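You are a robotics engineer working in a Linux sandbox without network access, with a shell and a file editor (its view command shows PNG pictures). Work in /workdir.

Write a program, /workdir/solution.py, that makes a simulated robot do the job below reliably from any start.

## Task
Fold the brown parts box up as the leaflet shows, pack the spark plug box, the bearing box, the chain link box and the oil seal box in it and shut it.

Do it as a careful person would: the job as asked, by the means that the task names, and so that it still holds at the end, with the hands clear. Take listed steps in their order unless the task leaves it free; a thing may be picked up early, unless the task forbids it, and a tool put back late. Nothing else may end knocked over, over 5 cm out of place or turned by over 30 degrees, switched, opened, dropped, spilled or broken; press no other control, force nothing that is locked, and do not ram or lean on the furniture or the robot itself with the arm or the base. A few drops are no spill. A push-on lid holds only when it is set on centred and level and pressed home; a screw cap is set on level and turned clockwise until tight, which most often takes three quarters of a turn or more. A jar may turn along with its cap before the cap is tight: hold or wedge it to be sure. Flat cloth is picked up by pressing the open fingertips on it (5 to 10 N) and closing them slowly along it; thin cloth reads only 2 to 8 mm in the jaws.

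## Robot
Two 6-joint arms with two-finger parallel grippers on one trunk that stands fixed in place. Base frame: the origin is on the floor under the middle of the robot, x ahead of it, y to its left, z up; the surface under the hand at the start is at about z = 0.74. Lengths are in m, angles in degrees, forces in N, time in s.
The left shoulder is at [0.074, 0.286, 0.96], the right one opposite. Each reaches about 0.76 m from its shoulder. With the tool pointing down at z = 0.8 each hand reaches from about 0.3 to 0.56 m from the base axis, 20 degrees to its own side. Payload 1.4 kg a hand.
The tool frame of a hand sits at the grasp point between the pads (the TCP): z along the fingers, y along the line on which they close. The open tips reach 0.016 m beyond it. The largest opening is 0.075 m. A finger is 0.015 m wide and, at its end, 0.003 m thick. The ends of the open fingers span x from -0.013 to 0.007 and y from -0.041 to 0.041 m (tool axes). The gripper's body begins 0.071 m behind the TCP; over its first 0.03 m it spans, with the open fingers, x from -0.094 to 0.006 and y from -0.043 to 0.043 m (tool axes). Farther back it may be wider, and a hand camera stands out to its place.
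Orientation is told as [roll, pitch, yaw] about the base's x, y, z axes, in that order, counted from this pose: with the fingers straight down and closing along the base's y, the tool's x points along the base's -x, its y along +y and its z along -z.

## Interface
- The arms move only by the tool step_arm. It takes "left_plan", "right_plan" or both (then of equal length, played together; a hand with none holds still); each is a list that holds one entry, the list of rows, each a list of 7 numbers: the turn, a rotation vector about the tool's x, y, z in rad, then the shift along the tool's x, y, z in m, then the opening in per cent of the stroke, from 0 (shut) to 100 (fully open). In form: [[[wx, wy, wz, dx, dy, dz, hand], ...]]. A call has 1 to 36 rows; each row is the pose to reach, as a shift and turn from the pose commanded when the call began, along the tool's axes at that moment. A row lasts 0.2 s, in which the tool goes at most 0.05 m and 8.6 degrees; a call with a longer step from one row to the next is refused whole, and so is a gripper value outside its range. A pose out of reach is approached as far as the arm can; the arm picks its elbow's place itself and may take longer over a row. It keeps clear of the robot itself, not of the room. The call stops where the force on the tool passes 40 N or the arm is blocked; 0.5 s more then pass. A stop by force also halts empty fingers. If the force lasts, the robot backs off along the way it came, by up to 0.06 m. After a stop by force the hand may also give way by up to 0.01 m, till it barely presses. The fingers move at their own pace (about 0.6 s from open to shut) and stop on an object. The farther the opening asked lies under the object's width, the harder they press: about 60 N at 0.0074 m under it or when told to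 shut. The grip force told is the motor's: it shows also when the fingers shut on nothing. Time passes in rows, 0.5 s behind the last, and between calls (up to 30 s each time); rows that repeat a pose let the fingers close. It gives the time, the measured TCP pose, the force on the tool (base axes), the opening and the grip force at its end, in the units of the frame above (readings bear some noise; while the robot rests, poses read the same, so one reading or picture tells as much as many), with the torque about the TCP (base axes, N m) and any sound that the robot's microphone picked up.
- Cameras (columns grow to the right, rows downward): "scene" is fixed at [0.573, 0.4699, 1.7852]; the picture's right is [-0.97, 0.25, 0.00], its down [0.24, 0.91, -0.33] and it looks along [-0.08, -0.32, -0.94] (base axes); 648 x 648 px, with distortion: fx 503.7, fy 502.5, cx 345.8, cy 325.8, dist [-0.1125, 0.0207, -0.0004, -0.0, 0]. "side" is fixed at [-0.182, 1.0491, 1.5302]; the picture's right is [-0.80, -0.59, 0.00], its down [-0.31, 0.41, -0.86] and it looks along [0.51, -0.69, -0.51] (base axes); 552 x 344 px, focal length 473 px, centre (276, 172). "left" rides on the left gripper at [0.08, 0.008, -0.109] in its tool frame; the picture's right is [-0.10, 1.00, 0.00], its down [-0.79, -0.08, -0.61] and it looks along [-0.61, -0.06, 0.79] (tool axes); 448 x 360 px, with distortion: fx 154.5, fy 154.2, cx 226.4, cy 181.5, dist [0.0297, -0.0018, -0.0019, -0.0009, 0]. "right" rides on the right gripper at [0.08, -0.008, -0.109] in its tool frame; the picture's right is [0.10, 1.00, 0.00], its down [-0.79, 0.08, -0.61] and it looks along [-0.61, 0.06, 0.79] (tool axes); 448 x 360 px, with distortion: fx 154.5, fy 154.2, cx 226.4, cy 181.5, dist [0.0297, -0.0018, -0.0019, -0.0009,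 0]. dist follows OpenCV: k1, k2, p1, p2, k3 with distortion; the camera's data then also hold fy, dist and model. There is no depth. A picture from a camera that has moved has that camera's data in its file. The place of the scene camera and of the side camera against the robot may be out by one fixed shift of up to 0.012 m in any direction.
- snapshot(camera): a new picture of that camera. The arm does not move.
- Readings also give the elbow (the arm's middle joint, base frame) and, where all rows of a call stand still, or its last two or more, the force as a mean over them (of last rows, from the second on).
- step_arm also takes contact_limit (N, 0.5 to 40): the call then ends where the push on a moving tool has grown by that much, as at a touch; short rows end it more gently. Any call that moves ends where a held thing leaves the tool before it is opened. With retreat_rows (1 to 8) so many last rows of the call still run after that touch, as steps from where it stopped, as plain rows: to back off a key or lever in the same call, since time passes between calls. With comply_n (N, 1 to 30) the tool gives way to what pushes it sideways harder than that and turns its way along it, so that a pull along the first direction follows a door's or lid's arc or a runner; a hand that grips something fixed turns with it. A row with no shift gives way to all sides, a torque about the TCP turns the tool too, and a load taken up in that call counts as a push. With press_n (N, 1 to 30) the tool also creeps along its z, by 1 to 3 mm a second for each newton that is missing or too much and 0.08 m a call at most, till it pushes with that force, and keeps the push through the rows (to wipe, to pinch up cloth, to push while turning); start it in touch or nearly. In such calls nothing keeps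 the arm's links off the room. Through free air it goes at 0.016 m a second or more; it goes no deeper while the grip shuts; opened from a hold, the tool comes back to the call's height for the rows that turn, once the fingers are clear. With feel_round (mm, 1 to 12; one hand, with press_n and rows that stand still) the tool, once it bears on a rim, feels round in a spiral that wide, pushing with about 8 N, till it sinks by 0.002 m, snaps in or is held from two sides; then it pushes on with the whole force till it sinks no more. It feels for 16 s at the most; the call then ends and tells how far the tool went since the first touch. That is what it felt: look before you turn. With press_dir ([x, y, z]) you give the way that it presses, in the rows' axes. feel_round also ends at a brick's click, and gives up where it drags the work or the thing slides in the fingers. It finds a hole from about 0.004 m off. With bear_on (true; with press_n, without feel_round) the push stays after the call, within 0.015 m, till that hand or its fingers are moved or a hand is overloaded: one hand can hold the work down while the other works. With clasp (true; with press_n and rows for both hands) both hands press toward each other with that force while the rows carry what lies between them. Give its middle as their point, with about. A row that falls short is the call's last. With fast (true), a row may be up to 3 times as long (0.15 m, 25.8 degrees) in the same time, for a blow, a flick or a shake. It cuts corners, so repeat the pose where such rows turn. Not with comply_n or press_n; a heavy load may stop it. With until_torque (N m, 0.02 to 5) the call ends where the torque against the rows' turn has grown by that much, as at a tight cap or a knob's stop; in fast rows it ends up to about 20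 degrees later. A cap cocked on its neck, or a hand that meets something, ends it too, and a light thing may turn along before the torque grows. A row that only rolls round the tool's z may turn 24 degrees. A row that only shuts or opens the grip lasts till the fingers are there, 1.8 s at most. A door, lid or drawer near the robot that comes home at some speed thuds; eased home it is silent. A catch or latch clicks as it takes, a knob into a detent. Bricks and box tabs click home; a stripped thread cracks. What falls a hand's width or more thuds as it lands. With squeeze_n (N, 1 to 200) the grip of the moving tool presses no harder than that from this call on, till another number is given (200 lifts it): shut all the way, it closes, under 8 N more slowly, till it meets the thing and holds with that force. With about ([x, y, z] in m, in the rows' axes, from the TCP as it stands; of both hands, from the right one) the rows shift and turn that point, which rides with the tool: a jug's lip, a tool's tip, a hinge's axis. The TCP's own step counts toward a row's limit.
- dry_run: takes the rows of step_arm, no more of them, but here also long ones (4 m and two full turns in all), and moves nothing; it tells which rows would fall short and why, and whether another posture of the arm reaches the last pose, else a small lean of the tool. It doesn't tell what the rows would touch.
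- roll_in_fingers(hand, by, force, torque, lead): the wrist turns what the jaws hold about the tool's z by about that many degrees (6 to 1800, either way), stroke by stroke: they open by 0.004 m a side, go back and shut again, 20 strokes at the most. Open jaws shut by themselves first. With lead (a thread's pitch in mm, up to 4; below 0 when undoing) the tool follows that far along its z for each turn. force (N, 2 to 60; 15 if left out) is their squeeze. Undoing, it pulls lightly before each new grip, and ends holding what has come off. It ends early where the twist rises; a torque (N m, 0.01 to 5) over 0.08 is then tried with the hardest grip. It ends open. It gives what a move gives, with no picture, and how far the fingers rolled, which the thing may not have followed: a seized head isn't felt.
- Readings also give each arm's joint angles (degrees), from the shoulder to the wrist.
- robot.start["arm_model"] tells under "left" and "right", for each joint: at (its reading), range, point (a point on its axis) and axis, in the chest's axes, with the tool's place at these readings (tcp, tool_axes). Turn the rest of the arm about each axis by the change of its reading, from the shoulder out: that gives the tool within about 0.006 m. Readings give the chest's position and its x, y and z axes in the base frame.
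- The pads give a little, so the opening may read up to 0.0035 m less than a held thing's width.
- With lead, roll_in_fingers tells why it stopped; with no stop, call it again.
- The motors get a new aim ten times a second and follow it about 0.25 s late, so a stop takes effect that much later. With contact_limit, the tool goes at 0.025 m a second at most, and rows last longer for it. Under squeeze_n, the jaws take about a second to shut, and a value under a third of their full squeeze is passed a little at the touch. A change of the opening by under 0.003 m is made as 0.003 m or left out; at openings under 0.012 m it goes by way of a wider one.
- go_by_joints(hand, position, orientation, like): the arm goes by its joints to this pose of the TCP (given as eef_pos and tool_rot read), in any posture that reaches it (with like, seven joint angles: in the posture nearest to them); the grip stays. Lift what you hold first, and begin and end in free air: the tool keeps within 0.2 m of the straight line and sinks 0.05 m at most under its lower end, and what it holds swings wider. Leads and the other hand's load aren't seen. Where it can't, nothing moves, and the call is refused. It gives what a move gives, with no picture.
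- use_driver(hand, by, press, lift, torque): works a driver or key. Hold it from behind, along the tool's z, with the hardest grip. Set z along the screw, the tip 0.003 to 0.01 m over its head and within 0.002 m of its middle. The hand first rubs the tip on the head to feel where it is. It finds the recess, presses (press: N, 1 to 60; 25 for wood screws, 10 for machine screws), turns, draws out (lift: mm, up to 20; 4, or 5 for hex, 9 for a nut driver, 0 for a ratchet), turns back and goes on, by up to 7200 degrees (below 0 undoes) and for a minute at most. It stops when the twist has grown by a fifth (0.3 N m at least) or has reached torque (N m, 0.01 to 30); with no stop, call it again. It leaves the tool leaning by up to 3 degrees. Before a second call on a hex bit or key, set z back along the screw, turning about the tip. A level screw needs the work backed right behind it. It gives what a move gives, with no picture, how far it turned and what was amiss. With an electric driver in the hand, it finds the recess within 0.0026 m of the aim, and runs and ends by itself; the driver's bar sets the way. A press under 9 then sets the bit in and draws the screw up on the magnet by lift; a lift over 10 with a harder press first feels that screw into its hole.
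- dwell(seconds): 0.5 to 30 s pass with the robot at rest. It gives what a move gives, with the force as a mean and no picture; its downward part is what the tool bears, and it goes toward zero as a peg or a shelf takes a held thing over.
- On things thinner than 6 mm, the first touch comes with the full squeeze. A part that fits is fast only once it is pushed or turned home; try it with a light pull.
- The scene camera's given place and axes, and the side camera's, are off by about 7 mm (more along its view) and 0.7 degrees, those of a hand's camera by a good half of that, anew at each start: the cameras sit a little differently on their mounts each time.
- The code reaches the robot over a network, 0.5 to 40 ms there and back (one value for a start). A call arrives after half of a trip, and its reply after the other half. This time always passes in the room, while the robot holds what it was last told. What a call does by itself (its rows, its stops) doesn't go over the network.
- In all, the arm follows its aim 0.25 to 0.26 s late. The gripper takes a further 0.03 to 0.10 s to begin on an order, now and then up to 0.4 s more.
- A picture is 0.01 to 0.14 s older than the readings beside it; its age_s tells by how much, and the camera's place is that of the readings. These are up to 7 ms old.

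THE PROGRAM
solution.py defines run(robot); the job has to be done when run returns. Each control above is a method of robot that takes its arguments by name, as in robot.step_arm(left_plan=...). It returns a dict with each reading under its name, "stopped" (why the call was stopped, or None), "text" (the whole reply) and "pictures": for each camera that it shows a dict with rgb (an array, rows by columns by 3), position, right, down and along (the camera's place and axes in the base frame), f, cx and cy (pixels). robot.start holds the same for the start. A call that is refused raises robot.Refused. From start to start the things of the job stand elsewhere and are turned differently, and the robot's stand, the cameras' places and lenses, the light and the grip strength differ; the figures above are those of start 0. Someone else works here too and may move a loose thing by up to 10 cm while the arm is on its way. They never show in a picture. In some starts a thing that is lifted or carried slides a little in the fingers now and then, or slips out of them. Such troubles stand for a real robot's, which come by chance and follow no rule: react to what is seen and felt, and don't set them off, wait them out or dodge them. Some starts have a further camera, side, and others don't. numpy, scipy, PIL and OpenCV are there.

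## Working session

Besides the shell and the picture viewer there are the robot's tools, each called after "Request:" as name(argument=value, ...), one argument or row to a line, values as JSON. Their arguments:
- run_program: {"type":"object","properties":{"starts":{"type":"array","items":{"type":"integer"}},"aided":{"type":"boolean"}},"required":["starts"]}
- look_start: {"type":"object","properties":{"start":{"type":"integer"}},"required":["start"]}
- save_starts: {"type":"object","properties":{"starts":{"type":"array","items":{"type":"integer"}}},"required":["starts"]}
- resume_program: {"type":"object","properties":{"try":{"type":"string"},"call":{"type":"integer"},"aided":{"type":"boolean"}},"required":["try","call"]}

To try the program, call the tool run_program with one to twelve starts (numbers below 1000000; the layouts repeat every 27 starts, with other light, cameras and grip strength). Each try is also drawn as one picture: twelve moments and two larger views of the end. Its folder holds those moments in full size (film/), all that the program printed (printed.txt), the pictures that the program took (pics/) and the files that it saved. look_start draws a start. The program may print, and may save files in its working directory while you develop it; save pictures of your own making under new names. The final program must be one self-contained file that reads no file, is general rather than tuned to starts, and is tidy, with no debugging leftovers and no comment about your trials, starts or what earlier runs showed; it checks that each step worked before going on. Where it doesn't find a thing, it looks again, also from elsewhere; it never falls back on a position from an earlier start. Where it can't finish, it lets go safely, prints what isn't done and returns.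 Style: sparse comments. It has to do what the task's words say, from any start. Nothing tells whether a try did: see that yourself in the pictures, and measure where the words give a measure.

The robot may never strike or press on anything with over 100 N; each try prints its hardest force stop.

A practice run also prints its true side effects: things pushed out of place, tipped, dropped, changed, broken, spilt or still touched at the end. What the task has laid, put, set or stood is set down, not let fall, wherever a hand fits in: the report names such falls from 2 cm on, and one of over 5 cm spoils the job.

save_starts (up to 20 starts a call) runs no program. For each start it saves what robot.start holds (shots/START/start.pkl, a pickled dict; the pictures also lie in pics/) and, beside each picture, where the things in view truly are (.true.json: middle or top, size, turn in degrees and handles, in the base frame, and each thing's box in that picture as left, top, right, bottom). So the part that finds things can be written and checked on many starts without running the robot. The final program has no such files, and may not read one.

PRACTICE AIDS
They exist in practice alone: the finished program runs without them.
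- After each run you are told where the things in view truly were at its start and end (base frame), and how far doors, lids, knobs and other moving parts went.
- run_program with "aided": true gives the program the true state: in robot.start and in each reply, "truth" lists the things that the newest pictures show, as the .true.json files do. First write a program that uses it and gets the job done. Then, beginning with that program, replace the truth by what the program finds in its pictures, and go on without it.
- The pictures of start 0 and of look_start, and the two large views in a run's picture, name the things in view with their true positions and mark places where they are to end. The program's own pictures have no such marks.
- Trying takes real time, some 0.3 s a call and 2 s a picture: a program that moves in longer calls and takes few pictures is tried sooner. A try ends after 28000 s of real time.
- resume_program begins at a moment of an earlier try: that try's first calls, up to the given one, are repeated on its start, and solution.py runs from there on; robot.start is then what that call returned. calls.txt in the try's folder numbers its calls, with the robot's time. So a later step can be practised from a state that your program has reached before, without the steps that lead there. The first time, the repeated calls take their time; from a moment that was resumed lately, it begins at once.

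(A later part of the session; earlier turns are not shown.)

```bash
cd /workdir && cat src/c_arm.py
```

```text
from b_card import *  # build: drop

JOINTS = [0, 1, 3, 4, 5, 6]
STIFFNESS = vec(350, 350, 300, 50, 20, 15) * 1000 * np.pi / 180
FRICTION = vec(0.08, 0.27, 0.12, 0.6, 0.6, 0.6)
STROKE = 75.0
TIP = vec(2, 0, 16)


def beads(*capsules):
    return np.array([[*p, r] for a, b, r in capsules for p in np.linspace(a, b, 2 + int(norm(vec(*a) - b) / r))])


FINGER = beads(((3, 0, 10), (-4, 0, -10), 7), ((-8, 0, -16), (-14, 0, -28), 14), ((-20, 0, -38), (-32, 0, -52), 22),
               ((-5, 0, -40), (-8, 0, -60), 18))
HAND = beads(((-55, 0, -58), (-60, 0, -60), 22), ((-43, 0, -105), (-43, 0, -165), 32),
             *[((-80, y, -86), (-8, y, -86), 17) for y in (-29, 0, 29)],
             ((-15, 0, -150), (85, 0, -132), 7), ((92, 0, -124), (93, 0, -126), 21))


def camera_pose(data):
    return pose(nearest_rotation([data["right"], data["down"], data["along"]]).T, 1000 * vec(*data["position"]))


class Arm:
    def __init__(self, start, side):
        self.side = side
        self.name = "left" if side == LEFT else "right"
        model = start["arm_model"][self.name]
        chest = 1000 * vec(*start["chest position"])
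        self.at = np.array(model["at"])[JOINTS]
        self.low, self.high = np.array(model["range"])[JOINTS].T + [[4], [-4]]
        self.high[2] = 160
        self.points = 1000 * np.array(model["point"])[JOINTS] + chest
        self.axes = unit(np.array(model["axis"])[JOINTS])
        self.tool = pose(nearest_rotation(model["tool_axes"]).T, 1000 * vec(*model["tcp"]) + chest)
        self.offset, self.shift = np.zeros(6), np.zeros(3)
        self.q = np.array(start[self.name + "_joint angles"])[JOINTS]
        self.read(start)
        self.settle()
        self.opening = self.width
        self.told_mount = self.mount = inv(self.reading) @ camera_pose(start["pictures"][self.name])

    def read(self, reply):
        n = self.name
        R = Rotation.from_euler("xyz", reply[n + "_tool_rot"], degrees=True).as_matrix() @ DOWN
        self.reading = pose(R, 1000 * vec(*reply[n + "_eef_pos"]))
        self.q = np.array(reply[n + "_joint angles"])[JOINTS]
        self.width = 1000 * reply[n + "_width"]
        self.force = vec(*reply[n + "_force"])
        self.torque = 1000 * vec(*reply[n + "_wrist_torque"])

    def settle(self, q=None):
        self.aim = self.goal = self.q if q is None else q
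        self.drag, self.push = np.zeros(6), np.zeros(3)

    def chain(self, q):
        T, points, axes = np.eye(4), [], []
        for p, a, d in zip(self.points, self.axes, q - self.at):
            points.append(apply(T, p))
            axes.append(T[:3, :3] @ a)
            T = T @ turn_about(a, p, d)
        return T @ self.tool, np.array(points), np.array(axes)

    def fk(self, q):
        return self.chain(q)[0]

    def jacobian(self, q, tip=TIP):
        """The true tool pose at these motor angles, and how the tip shifts and turns with each."""
        T, points, axes = self.chain(q + self.offset)
        return pose(None, self.shift) @ T, np.radians(cross(axes, apply(T, tip) - points)).T, axes.T

    @property
    def now(self):
        return self.jacobian(self.q)[0]

    def tip(self, tip=TIP):
        return apply(self.now, tip)

    def bulk(self, q, opening=0.0):
        """Spheres (x, y, z, radius) that cover the arm."""
        T, points, axes = self.chain(q + self.offset)
        _, shoulder, elbow, wrist, knuckle, _ = points
        crook = elbow + 55 * cross(unit(wrist - elbow), axes[2])
        links = beads((shoulder, elbow, 45), (crook, wrist, 40), (wrist - 15 * axes[3], wrist + 15 * axes[3], 36),
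                      (wrist, knuckle, 32), (knuckle, knuckle - 34 * axes[4], 34))
        hand = np.vstack([FINGER + (0, opening / 2, 0, 0), FINGER - (0, opening / 2, 0, 0), HAND])
        return np.vstack([np.c_[apply(T, hand[:, :3]), hand[:, 3]], links]) + [*self.shift, 0]

    def solve(self, point, R, tip=TIP, q=None):
        """Motor angles that bring the tip to the point; the tool leans off R where the joints need it."""
        q = np.clip(self.goal if q is None else q, self.low, self.high)
        for _ in range(60):
            T, Jp, Jr = self.jacobian(q, tip)
            miss = point - apply(T, tip)
            J = np.vstack([Jp, 0.15 * Jr])
            e = np.r_[miss, 0.15 * rotvec(R @ T[:3, :3].T)]
            free = np.ones(6, bool)
            for _ in range(3):
                A = J * free
                step = np.linalg.solve(A.T @ A + 0.004 * np.eye(6), A.T @ e)
                stuck = free & (((q >= self.high) & (step > 0)) | ((q <= self.low) & (step < 0)))
                if not stuck.any():
                    break
                free &= ~stuck
            size = np.abs(step).max()
            q = np.clip(q + step * min(1, 15 / (size + 1e-9)), self.low, self.high)
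            if size < 0.02:
                break
        T = self.jacobian(q)[0]
        return q, norm(point - apply(T, tip)), norm(rotvec(R @ T[:3, :3].T))

    def spring(self, q, force, tip):
        """How far the joints' aim has to lie beyond q for the tip to push with that force."""
        return np.degrees(self.jacobian(q, tip)[1].T @ force) / STIFFNESS

    def lacking(self, way, direction):
        """The further push along a direction that would bring the tip to its place."""
        give = direction @ self.jacobian(self.q, way.tip)[1] @ self.spring(self.q, direction, way.tip)
        return direction @ (way.point - self.tip(way.tip)) / give


def gap(a, b):
    return (norm(a[:, None, :3] - b[:, :3]) - a[:, 3:] - b[:, 3]).min()


class Way:
    """A place for a fingertip in the base frame, with the push it is to give there."""

    def __init__(self, point, R, tip=TIP, opening=None, push=(0, 0, 0), speed=150):
        self.point, self.R, self.tip, self.opening = vec(*point), R, vec(*tip), opening
        self.push, self.speed = vec(*push), speed

    def moved(self, by):
        return Way(self.point + by, self.R, self.tip, self.opening)

    def backed(self, by):
        return self.moved(-by * self.R[:, 2])


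class Rig:
    def __init__(self, robot):
        self.robot = robot
        self.arms = {s: Arm(robot.start, s) for s in (LEFT, RIGHT)}
        self.text, self.clicks = "", 0

    def call(self, control, **arguments):
        try:
            reply = getattr(self.robot, control)(**arguments)
        except self.robot.Refused as refusal:
            for arm in self.arms.values():
                arm.settle()
            raise Failed(f"{control} was refused: {refusal}")
        if "left_eef_pos" in reply:
            self.text = reply["text"]
            self.clicks += sum(line.count("click") for line in self.text.splitlines() if line.startswith("heard"))
            for arm in self.arms.values():
                arm.read(reply)
        return reply

    def wait(self, seconds):
        self.call("dwell", seconds=seconds)

    def jump(self, side, q):
        arm = self.arms[side]
        T = arm.fk(q)
        self.call("go_by_joints", hand=arm.name, position=(T[:3, 3] / 1000).tolist(),
                  orientation=Rotation.from_matrix(T[:3, :3] @ DOWN).as_euler("xyz", degrees=True).tolist(),
                  like=np.insert(q, 2, 0).tolist())
        arm.settle(q)

    def plan(self, side, ways):
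        """For each way, rows of (goal, drag, push, aim, opening) that lead the arm there."""
        arm = self.arms[side]
        q, drag, push, aim, opening = arm.goal, arm.drag, arm.push, arm.aim, arm.opening
        legs = []
        for way in ways:
            rows = []
            legs.append(rows)
            end, miss, _ = arm.solve(way.point, way.R, way.tip, q)
            if miss > 6:
                raise Failed(f"the {arm.name} hand can't reach {np.round(way.point)}")
            A, B = (arm.jacobian(k)[0] @ pose(None, way.tip) for k in (q, end))
            if (way.opening or 0) > opening:
                opening = min(max(opening, arm.width), way.opening)
            push0, opening0 = push, opening
            opening1 = opening if way.opening is None else way.opening
            steps = max(norm(B[:3, 3] - A[:3, 3]) / (0.2 * way.speed), norm(rotvec(A[:3, :3].T @ B[:3, :3])) / 6,
                        norm(way.push - push) / 6, abs(opening1 - opening) / 25, 1)
            for t in np.linspace(0, 1, int(np.ceil(steps)) + 1)[1:]:
                T = blend(A, B, t)
                last, q = q, end if t == 1 else arm.solve(T[:3, 3], T[:3, :3], way.tip, q)[0]
                drag = np.clip(drag + 3 * (q - last), -FRICTION, FRICTION)
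                push, opening = push0 + t * (way.push - push0), opening0 + t * (opening1 - opening0)
                before, aim = aim, np.clip(q + drag + arm.spring(q, push, way.tip), arm.low - 3, arm.high + 3)
                D = inv(arm.fk(before)) @ arm.fk(aim)
                parts = int(max(norm(D[:3, 3]) / 45, norm(rotvec(D[:3, :3])) / 8)) + 1
                rows += [(q, drag, push, before + (aim - before) * (k + 1) / parts, opening) for k in range(parts)]
        return legs

    def play(self, plans, carrying=False, **options):
        plans = {s: rows for s, rows in plans.items() if rows}
        length = max(map(len, plans.values()), default=0)
        queue = [{s: rows[min(i, len(rows) - 1)] for s, rows in plans.items()} for i in range(length)]
        standing = {s: (arm.goal, arm.drag, arm.push, arm.aim, arm.opening) for s, arm in self.arms.items()}
        for _ in range(length + 3):
            if not queue:
                break
            batch, queue = queue[:36], queue[36:]
            arguments = dict(options)
            for s in batch[0]:
                arm = self.arms[s]
                back, steps = inv(arm.fk(arm.aim)), []
                for row in batch:
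                    arm.goal, arm.drag, arm.push, arm.aim, arm.opening = row[s]
                    D = back @ arm.fk(arm.aim)
                    steps.append([*np.radians(rotvec(D[:3, :3])).tolist(), *(D[:3, 3] / 1000).tolist(),
                                  float(np.clip(100 * arm.opening / STROKE, 0, 100))])
                arguments[arm.name + "_plan"] = [steps]
            stopped = self.call("step_arm", **arguments)["stopped"]
            if stopped or "out of reach" in self.text:
                for s in self.arms if stopped else plans:
                    self.arms[s].settle()
                if carrying or "left the tool" not in (stopped or ""):
                    raise Failed(f"the arm stopped: {stopped or 'out of reach'}")
                # Card that slides out of the jaws stops both arms, and they take up their ways again.
                rest = [{**standing, **row} for row in batch[int(re.search(r"row (\d+)", stopped)[1]) - 1:] + queue]
                queue = [{s: (*row[:3], (row[3] + self.arms[s].q) / 2, row[4]) for s, row in rest[0].items()}] + rest

    def move(self, ways, **options):
        plans = {s: self.plan(s, w) for s, w in ways.items()}
        if len({len(legs) for legs in plans.values()}) == 1:
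            for legs in zip(*plans.values()):
                n = max(map(len, legs))
                for rows in legs:
                    rows[:] = [rows[i * len(rows) // n] for i in range(n)]
        self.play({s: sum(legs, []) for s, legs in plans.items()}, **options)

    def room(self, spheres):
        """How much room the spheres have toward the table and the robot's stand."""
        x, _, z, r = spheres.T
        return min((z - r).min() - TABLE, np.maximum(x - r - 165, z - r - 880).min())

    def route(self, side, way):
        """The shortest clear path through the joints, by way of raised and drawn-back places."""
        arm, other = self.arms[side], self.arms[-side]
        others, opening = other.bulk(other.q, other.width), max(arm.opening, way.opening or 0)
        end, miss, _ = arm.solve(way.point, way.R, way.tip)
        if miss > 6:
            raise Failed(f"the {arm.name} hand can't reach {np.round(way.point)}")

        def room(q):
            spheres = arm.bulk(q, opening)
            return min(self.room(spheres), gap(spheres, others) - 15)

        def stops(q):
            T = arm.jacobian(q)[0]
            shifts = [-60 * T[:3, 2], 60 * Z, 130 * Z, 60 * Z - 90 * T[:3, 2], (0, -side * 90, 100), (-40, -side * 150, 140)]
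            return [q] + [arm.solve(apply(T, TIP) + d, T[:3, :3], TIP, q)[0] for d in shifts]

        def length(path):
            return np.abs(np.diff(path, axis=0) * (3, 3, 2, 1, 1, 0.7)).max(1).sum()

        def shortfall(path, limit):
            worst, done, total = 0, 0, length(path)
            for a, b in zip(path, path[1:]):
                step = length([a, b])
                for t in np.linspace(0, 1, int(step / 6) + 2)[1:]:
                    wanted = min(25, first + (done + t * step) / 3, last + (total - done - t * step) / 3)
                    worst = max(worst, wanted - room(a + t * (b - a)))
                    if worst >= limit:
                        return worst
                done += step
            return worst

        first, last = room(arm.goal) - 3, room(end) - 3
        best, least = None, np.inf
        for path in sorted(([arm.goal, a, b, end] for a in stops(arm.goal) for b in stops(end)), key=length):
            short = shortfall(path, least)
            if short < least:
                best, least = path, short
            if least == 0:
                break
        self.least = least  # build: drop
        if least > 25:
            raise Failed(f"no clear way for the {arm.name} hand")
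        return best

    def travel(self, side, way, **options):
        arm, rows = self.arms[side], []
        path, aim = self.route(side, way), arm.aim
        opening = arm.opening if way.opening is None else way.opening
        for a, b in zip(path, path[1:]):
            drag = np.clip(3 * (b - a), -FRICTION, FRICTION)
            while np.abs(b - a).max() > 1e-6:
                step = b + drag - aim
                pace = norm(arm.jacobian(aim)[1] @ step) / 36, norm(arm.jacobian(aim)[2] @ step) / 7, np.abs(step).max() / 9
                aim = aim + step / max(1, *pace)
                rows.append((aim - drag, drag, np.zeros(3), aim, opening))
                if max(pace) <= 1:
                    break
        self.play({side: rows or [(arm.goal, arm.drag, arm.push, aim, opening)]}, **options)
```

```bash
cd /workdir && cat src/a_geom.py src/b_card.py src/d_eye.py
```

```text
"""Folds the parts box, packs the four small boxes into it and shuts it.

Lengths are in mm, angles in degrees, forces in N. The box frame has its origin on the table
under the middle of the bottom panel, x toward the right side, y toward the lid and z up.
"""
import itertools
import re
from collections import Counter
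from contextlib import suppress

import cv2
import numpy as np
from scipy.optimize import least_squares
from scipy.spatial.transform import Rotation

LEFT, RIGHT = -1, 1
TABLE = 740.0
DOWN = np.diag([-1.0, 1.0, -1.0])
X, Y, Z = np.eye(3)


class Failed(Exception):
    pass


def vec(*a):
    return np.array(a, float)


def norm(v):
    return np.linalg.norm(v, axis=-1)


def unit(v):
    v = np.asarray(v, float)
    return v / (norm(v)[..., None] + 1e-12)


def cross(a, b):
    return a[..., [1, 2, 0]] * b[..., [2, 0, 1]] - a[..., [2, 0, 1]] * b[..., [1, 2, 0]]


def sin(deg):
    return np.sin(np.radians(deg))


def cos(deg):
    return np.cos(np.radians(deg))


def wrap(deg, period=360):
    return (deg + period / 2) % period - period / 2


def rot(axis, deg=1.0):
    return cv2.Rodrigues(np.asarray(axis, float) * np.radians(deg))[0]


def rotvec(R):
    return np.degrees(Rotation.from_matrix(R).as_rotvec())


def pose(R=None, p=(0, 0, 0)):
    T = np.eye(4)
    if R is not None:
        T[:3, :3] = R
    T[:3, 3] = p
    return T


def flat_pose(x, y, yaw, z=TABLE):
    return pose(rot(Z, yaw), (x, y, z))


def yaw_of(T):
    return np.degrees(np.arctan2(T[1, 0], T[0, 0]))


def inv(T):
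    return pose(T[:3, :3].T, -T[:3, :3].T @ T[:3, 3])


def apply(T, p):
    return np.asarray(p, float) @ T[:3, :3].T + T[:3, 3]


def turn_about(axis, point, deg):
    R = rot(axis, deg)
    return pose(R, point - R @ point)


def nudge(x):
    return pose(rot(x[:3]), x[3:6])


def blend(A, B, t):
    R = A[:3, :3] @ rot(rotvec(A[:3, :3].T @ B[:3, :3]), t)
    return pose(R, A[:3, 3] + t * (B[:3, 3] - A[:3, 3]))


def nearest_rotation(M):
    u, _, v = np.linalg.svd(np.array(M, float))
    return u @ v


def facing(fingers, camera):
    """Tool axes with the fingers along one direction and the camera's side toward the other."""
    z = unit(fingers)
    x = unit(camera - np.dot(camera, z) * z)
    return np.array([x, cross(z, x), z]).T
from a_geom import *  # build: drop

THICK = 3.0
MID = THICK / 2


def mirrored(half):
    return half + [(-x, y) for x, y in half[::-1]]


def blank():
    """Per panel: parent, a point of its hinge, the way it lies from there, and its flat outline."""
    panels = {
        "bottom": (None, (0, 0), (0, 0), mirrored([(96.5, -71.6), (96.5, 71.6)])),
        "front": ("bottom", (0, -71.6), (0, -1), mirrored([(96, -122.7), (96, -71.6)])),
        "top": ("front", (0, -122.7), (0, -1), mirrored([(92, -129.4), (92, -122.7)])),
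        "inner": ("top", (0, -129.4), (0, -1), mirrored([(90, -180), (92, -129.4)])),
        "back": ("bottom", (0, 71.6), (0, 1), mirrored([(96, 71.6), (96, 122.7)])),
        "lid": ("back", (0, 122.7), (0, 1), mirrored([(92.5, 122.7), (92.5, 255.1)])),
        "flap": ("lid", (0, 255.1), (0, 1), mirrored([(87, 255.1), (77, 301)])),
    }
    sided = {
        "side": ("bottom", (96.5, 0), (1, 0), [(96.5, -68.2), (148, -68.2), (148, 68.2), (96.5, 68.2)]),
        "front ear": ("side", (122, -68.2), (0, -1), [(100, -129), (135, -129), (145, -112), (145, -68.2), (100, -68.2)]),
        "back ear": ("side", (122, 68.2), (0, 1), [(100, 68.2), (146, 68.2), (146, 110), (136, 127.5), (100, 127.5)]),
        "wing": ("lid", (92.5, 190), (1, 0), [(92.5, 127), (106, 134), (121, 152), (135, 177), (135, 234), (92.5, 250)]),
    }
    for s in (LEFT, RIGHT):
        for name, (parent, at, way, outline) in sided.items():
            panels[name, s] = ((parent, s) if parent in sided else parent, (s * at[0], at[1]),
                               (s * way[0], way[1]), [(s * x, y) for x, y in outline[::s]])
    return panels


PANELS = blank()
HINGES = [name for name in PANELS if name != "bottom"]


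def hinge(name):
    _, at, way, _ = PANELS[name]
    return cross(vec(*way, 0), Z), vec(*at, MID)


def fold(angles):
    """Where each panel lies in the box frame, as a motion from its place in the flat blank."""
    T, angles = {"bottom": np.eye(4)}, {"top": angles.get("inner", 0), **angles}
    for name in HINGES:
        T[name] = T[PANELS[name][0]] @ turn_about(*hinge(name), angles.get(name, 0.0))
    return T


def on_card(angles, name, x, y, off=0.0):
    """A point of a panel, given in the flat blank, so far off its outer face."""
    return apply(fold(angles)[name], (x, y, -off))


def beyond(outline, points):
    """How far points lie outside a convex outline that runs anticlockwise."""
    corners = np.array(outline, float)
    along = unit(np.roll(corners, -1, 0) - corners)
    normals = np.c_[along[:, 1], -along[:, 0]]
    return (points[..., :2] @ normals.T - (normals * corners).sum(1)).max(-1)


def slab_gap(spheres, T, outline, low, high):
    p = apply(inv(T), spheres[:, :3])
    off = np.maximum(low - p[:, 2], p[:, 2] - high)
    return (np.hypot(beyond(outline, p).clip(0), off.clip(0)) - spheres[:, 3]).min()
from c_arm import *  # build: drop

WARMTH, SHADE = 0, 1
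CONTRAST = vec(0.03, 0.12)


def finger_points(opening, sides=(-1, 1)):
    z = np.arange(16, -72, -2.0)
    thick, rear = np.interp(-z, [-16, 0, 20, 38, 55, 71], [1.4, 3.9, 8.7, 16, 26, 26]), np.maximum(z - 19, -70)
    return np.vstack([np.c_[x + 0 * z, s * (opening / 2 + y) + 0 * z, z]
                      for s in sides for x in (8, rear, (8 + rear) / 2) for y in (0, thick)])


def corners(low, high):
    return np.array(list(itertools.product(*zip(low, high))), float)


def along_outline(outline, step):
    """Points along an anticlockwise outline, and the outward direction at each."""
    points, outward = [], []
    for a, b in zip(np.array(outline, float), np.roll(outline, -1, 0)):
        n, (dx, dy) = int(norm(b - a) / step), unit(b - a)
        points += [(*(a + (k + 0.5) / n * (b - a)), 0) for k in range(n)]
        outward += [(dy, -dx, 0)] * n
    return np.array(points), np.array(outward)


class Picture:
    """A picture with the believed pose of its camera, which may be out by slack (degrees, mm) about pivot."""

    def __init__(self, data, T, slack, pivot=None):
        self.data, self.slack, self.pivot = data, slack, T[:3, 3] if pivot is None else pivot
        self.T, self.believed, self.change = T, T, np.zeros(6)
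        self.focal, self.centre = vec(data["f"], data.get("fy", data["f"])), vec(data["cx"], data["cy"])
        self.dist = data.get("dist", np.zeros(5))
        self.rgb = cv2.GaussianBlur(data["rgb"].astype("f4"), (0, 0), 0.7)
        total = self.rgb.sum(-1) + 30
        self.tones = np.dstack([(self.rgb[..., 0] - self.rgb[..., 2]) / total, total / cv2.GaussianBlur(total, (0, 0), 6)])
        self.robot = np.full(total.shape, 1e6, "f4")
        self.robot[:3] = self.robot[-3:] = self.robot[:, :3] = self.robot[:, -3:] = 0

    def project(self, points, T=None):
        c = apply(inv(self.T if T is None else T), points)
        x, y = np.moveaxis(c[..., :2] / np.maximum(c[..., 2:], 1), -1, 0)
        k1, k2, p1, p2, k3 = self.dist
        r = np.minimum(x * x + y * y, 4)
        s = 1 + r * (k1 + r * (k2 + r * k3))
        return self.centre + self.focal * np.stack([x * s + 2 * p1 * x * y + p2 * (r + 2 * x * x),
                                                    y * s + p1 * (r + 2 * y * y) + 2 * p2 * x * y], -1)

    def rays(self, pixels):
        lens = np.array([[self.focal[0], 0, self.centre[0]], [0, self.focal[1], self.centre[1]], [0, 0, 1]])
        flat = cv2.undistortPoints(np.asarray(pixels, float).reshape(-1, 1, 2), lens, vec(*self.dist))[:, 0]
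        return unit(np.c_[flat, np.ones(len(flat))]) @ self.T[:3, :3].T

    def on_plane(self, pixels, z):
        rays = self.rays(pixels)
        return self.T[:3, 3] + rays * (z - self.T[2, 3]) / np.minimum(rays[:, 2:], -1e-3)

    def correct(self, change):
        self.change = change
        self.T = pose(None, self.pivot) @ nudge(change) @ pose(None, -self.pivot) @ self.believed

    def shift_by(self, D):
        D = D @ self.T @ inv(self.believed)
        self.correct(np.r_[rotvec(D[:3, :3]), apply(D, self.pivot) - self.pivot])

    def at(self, image, pixels):
        u, v = np.moveaxis(np.clip(pixels + 0.5, 0, np.array(image.shape[1::-1]) - 1).astype(int), -1, 0)
        return image[v, u]

    def hide_spheres(self, spheres):
        height, width = self.robot.shape
        grid = np.dstack(np.meshgrid(np.arange(1.5, width, 4), np.arange(1.5, height, 4)))
        centres, radii = spheres[:, :3] - self.T[:3, 3], spheres[:, 3] + 8
        far = self.rays(grid) @ centres.T
        far = np.where((far > 0) & (norm(centres) ** 2 - far ** 2 < radii ** 2), far - radii - 20, 1e6).min(1)
        self.robot = np.minimum(self.robot, cv2.resize(far.astype("f4").reshape(grid.shape[:2]), (width, height), interpolation=cv2.INTER_NEAREST))

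    def hide_hull(self, points):
        hull = cv2.convexHull(self.project(points).clip(-2000, 2000).astype("i4"))
        cv2.fillConvexPoly(self.robot, hull, 0)
        cv2.polylines(self.robot, [hull], True, 0, 7)

    def normals(self, points, outward, along):
        pixels = self.project(points)
        normal = unit(self.project(points + along) - pixels)[:, ::-1] * (1, -1)
        return pixels, normal * np.sign(((self.project(points + outward) - pixels) * normal).sum(1))[:, None]

    def steps(self, pixels, normal, reach):
        """How each tone falls across an edge, for every half pixel that the edge may lie off its place."""
        offsets = np.arange(-reach - 1, reach + 1.1, 0.5)
        grid = (pixels[:, None] + offsets[:, None] * normal[:, None]).astype("f4")
        side = 1.5 * (normal[:, None, ::-1] * (1, -1)).astype("f4")
        tones = sum(cv2.remap(self.tones, grid + k * side, None, cv2.INTER_LINEAR, borderMode=cv2.BORDER_REPLICATE)
                    for k in (-1, 0, 1)) / 3
        return offsets[2:-2], (tones[:, :-4] - tones[:, 4:]) / CONTRAST * (self.at(self.robot, grid[:, 2:-2]) > 0)[..., None]

    def search(self, points, outward, along, tone, middle, span, turn):
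        """Where on the table an outline with a higher tone inside fits best, and how well, from 0 to 1."""
        x, y, yaw = middle
        for step, twist in ((12, 6), (4, 2), (1.5, 0.7)):
            blur = max(1, 0.55 * step * self.focal[0] / norm(self.T[:3, 3] - (x, y, TABLE)))
            fall = -2 * np.dstack(np.gradient(cv2.GaussianBlur(self.tones[..., tone], (0, 0), 1))[::-1])
            fall *= ((self.robot > 1e5) / (norm(fall) + CONTRAST[tone]))[..., None]
            fall = cv2.GaussianBlur(fall, (0, 0), blur)
            ticks = [np.arange(-(s // step), s // step + 1) * step for s in np.broadcast_to(span, 2)]
            grid = np.array([(x + dx, y + dy, TABLE) for dx in ticks[0] for dy in ticks[1]])
            found = []
            for a in yaw + np.arange(-(turn // twist), turn // twist + 1) * twist:
                p, *directions = np.array([points, outward, along]) @ rot(Z, a).T
                normal = self.normals(p + (x, y, TABLE), *directions)[1]
                score = (self.at(fall, self.project(grid[:, None] + p)) * normal).sum(-1).mean(-1)
                found.append((score.max(), *grid[score.argmax(), :2], a))
            (fit, x, y, yaw), span, turn = max(found), 1.2 * step, 1.2 * twist
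        return flat_pose(x, y, yaw), fit


RIMS = [along_outline(PANELS[name][3], 7) for name in PANELS]
RIM_PANEL = np.concatenate([[i] * len(points) for i, (points, _) in enumerate(RIMS)])
RIM, RIM_OUT = np.vstack([points for points, _ in RIMS]) + MID * Z, np.vstack([out for _, out in RIMS])
BORDERS = np.array([np.resize(np.c_[out[:, :2], -(points * out).sum(1)][np.unique(out, True, axis=0)[1]], (6, 3))
                    for points, out in (along_outline(PANELS[name][3], 3) for name in PANELS)])


def frames_of(B, angles):
    return B @ np.array(list(fold(angles).values()))


def carry(frames, panel, points):
    return np.einsum("nij,nj->ni", frames[panel, :3, :3], points) + frames[panel, :3, 3]


def first_hit(frames, eye, targets):
    """The panel that each ray from the eye meets first, and how far off."""
    origin = np.einsum("kj,kji->ki", eye - frames[:, :3, 3], frames[:, :3, :3])
    rays = unit(targets - eye) @ frames[:, :3, :3]
    far = (MID - origin[:, 2:]) / (rays[..., 2] + 1e-9)
    hits = origin[:, None, :2] + far[..., None] * rays[..., :2]
    inside = (hits @ BORDERS[..., :2].transpose(0, 2, 1) + BORDERS[:, None, :, 2] < 0).all(-1)
    far = np.where(inside & (far > 0), far, np.inf)
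    return far.argmin(0), far.min(0)


def best_peak(offsets, steps):
    """For each row of steps, where its best peak lies and how clear it is, from 0 to 1."""
    steps = steps.clip(0)
    peak = np.pad((steps[:, 1:-1] >= steps[:, :-2]) & (steps[:, 1:-1] > steps[:, 2:]), ((0, 0), (1, 1)))
    clear = peak * steps / (1 + steps) * np.exp(-0.3 * (offsets / offsets[-1]) ** 2)
    i, k = np.arange(len(steps)), clear.argmax(1).clip(1, len(offsets) - 2)
    bend = np.maximum(2 * steps[i, k] - steps[i, k - 1] - steps[i, k + 1], 1e-6)
    return offsets[k] + (0.25 * (steps[i, k + 1] - steps[i, k - 1]) / bend).clip(-0.5, 0.5), clear[i, k]


class Edges:
    """The edges of the card that a picture should show, each with the step in tone expected across it."""

    def __init__(self, picture, frames, masked=True):
        self.picture, eye = picture, picture.T[:3, 3]
        points = carry(frames, RIM_PANEL, RIM)
        keep = picture.at(picture.robot, picture.project(points)) > (norm(points - eye) if masked else -1e3)
        panel, points = RIM_PANEL[keep], points[keep]
        R, view, depth = frames[panel, :3, :3], unit(points - eye), norm(points - eye)
        out = np.einsum("nij,nj->ni", R, RIM_OUT[keep])
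        along = cross(out, R[..., 2])
        aside = cross(along, view)
        slant = norm(aside)
        aside = unit(aside) * np.sign((aside * out).sum(1))[:, None]
        behind, far = first_hit(frames, eye, points + 5 * aside)
        faces = frames[:, :3, 2] * np.sign(((eye - frames[:, :3, 3]) * frames[:, :3, 2]).sum(1))[:, None]
        own, other, self.free = faces[panel], faces[behind], np.isinf(far)
        crease = ~self.free & (np.abs(far - depth) < 9)
        beside = eye + unit(points + 5 * aside - eye) * far.clip(0, 1e4)[:, None]
        level = ((own * other).sum(1) > 0.93) & (np.abs(((beside - points) * own).sum(1)) < 5)
        points += MID * (self.free[:, None] * own * np.sign((own * aside).sum(1))[:, None] + crease[:, None] * (own + other))
        keep = (first_hit(frames, eye, points)[1] > depth - 5) & (far > depth - 9) & ~level & (slant > 0.3)
        brighter = own[:, 2] - other[:, 2]
        self.sign = (np.sign(brighter) * (np.abs(brighter) > 0.4))[keep]
        self.panel, self.free, self.out, self.along = panel[keep], self.free[keep], aside[keep], along[keep]
        self.points = points[keep]
        self.local = np.einsum("nj,nji->ni", self.points - frames[self.panel, :3, 3], R[keep])

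    def find(self, reach):
        """Looks for each edge across its place; gives how clearly it shows, from 0 to 1."""
        if not len(self.points):
            self.target = self.normal = np.zeros((0, 2))
            self.clear = np.zeros(0)
            return self.clear
        pixels, self.normal = self.picture.normals(self.points, self.out, self.along)
        offsets, steps = self.picture.steps(pixels, self.normal, reach)
        sign = self.sign[:, None]
        shade = np.where(sign, sign * steps[..., SHADE], 0.7 * np.abs(steps[..., SHADE]))
        off, self.clear = best_peak(offsets, np.where(self.free[:, None], steps[..., WARMTH], shade))
        self.target = pixels + off[:, None] * self.normal
        return self.clear

    def misses(self, frames):
        pixels = self.picture.project(carry(frames, self.panel, self.local))
        return ((pixels - self.target) * self.normal).sum(1)


def agreement(pictures, B, angles, reach=2):
    frames = frames_of(B, angles)
    return np.concatenate([Edges(picture, frames).find(reach) for picture in pictures])


def align(pictures, B, angles, slack=(0.001, 0.001), loose=None, reaches=(6, 3, 2)):
    """Fits the box's place, the loose hinges and the cameras' poses to the edges in the pictures."""
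    loose = loose or {}
    scales = np.r_[slack[1], slack[1], slack[0], list(loose.values()), np.repeat([p.slack for p in pictures], 3)]

    def state(u):
        x = u * scales
        for picture, change in zip(pictures, x[3 + len(loose):].reshape(-1, 6)):
            picture.correct(change)
        return (flat_pose(B[0, 3] + x[0], B[1, 3] + x[1], yaw_of(B) + x[2]),
                {**angles, **{name: angles[name] + d for name, d in zip(loose, x[3:])}})

    def misses(u):
        frames = frames_of(*state(u))
        return np.concatenate([e.misses(frames) for e in edges])

    u = np.concatenate([np.zeros(3 + len(loose)), *[picture.change for picture in pictures]]) / scales
    for reach in reaches:
        frames = frames_of(*state(u))
        edges = [Edges(picture, frames) for picture in pictures]
        trust = (np.concatenate([e.find(reach) for e in edges]) - 0.25).clip(0)
        miss = misses(u)
        J = np.array([misses(u + 0.01 * d) - miss for d in np.eye(len(u))]).T / 0.01
        step = np.zeros(len(u))
        for width in np.geomspace(reach, max(0.7, reach / 4), 6):
            weight = 0.5 * trust / (1 + ((miss + J @ step) / width) ** 2) ** 2
            step = -np.linalg.solve(J.T * weight @ J + np.eye(len(u)), J.T * weight @ miss + u)
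        u += step
    return state(u)


def finger_edges(opening):
    """Points on the fingers' outline as the hand's camera sees it, with the outward and the running direction."""
    outer = [(8.4, 1.35, 14), (8.5, 2.65, 8), (8.6, 3.9, 0), (8.7, 4.95, -6), (8.8, 5.85, -12), (8.9, 8.65, -20),
             (9, 12.35, -29), (9.1, 15.95, -38)]
    inner = [(-6.1, 0, 13), (-11.4, 0, 7), (-16.6, 0, 1), (-20.6, 0, -5), (-24.4, 0, -11), (-28.3, 0, -17), (-32.2, 0, -23)]
    rows = [((6, y, 17), Z, Y) for y in (0.9, 1.3)]
    for line, outward in ((outer, Y), (inner * int(opening > 40), -Y)):
        for a, b in zip(np.array(line), line[1:]):
            rows += [(a + t * (b - a), outward, unit(b - a)) for t in (0, 0.33, 0.66)]
    rows = np.array(rows) + [Y * opening / 2, 0 * Y, 0 * Y]
    return np.vstack([rows, rows * (1, -1, 1)]).transpose(1, 0, 2)


def fit_mount(told, shots):
    """The camera's pose in the tool frame, from the fingers in its pictures; shots holds (data, opening)."""
    pictures = [(Picture(data, told, None), *finger_edges(opening)) for data, opening in shots]
    x = np.zeros(6)
    for reach in (10, 6, 3, 2):
        found = []
        for picture, points, outward, along in pictures:
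            picture.T = told @ nudge(x)
            pixels, normal = picture.normals(points, outward, along)
            offsets, steps = picture.steps(pixels, normal, reach)
            off, clear = best_peak(offsets, -steps[..., SHADE])
            found.append((picture, points, pixels + off[:, None] * normal, normal * (clear > 0.55)[:, None]))

        def misses(x):
            return np.concatenate([((picture.project(points, told @ nudge(x)) - target) * normal).sum(1)
                                   for picture, points, target, normal in found] + [x * (3, 3, 3, 0.08, 0.08, 0.08)])

        x = least_squares(misses, x, loss="soft_l1", f_scale=0.4).x
    return told @ nudge(x)
```

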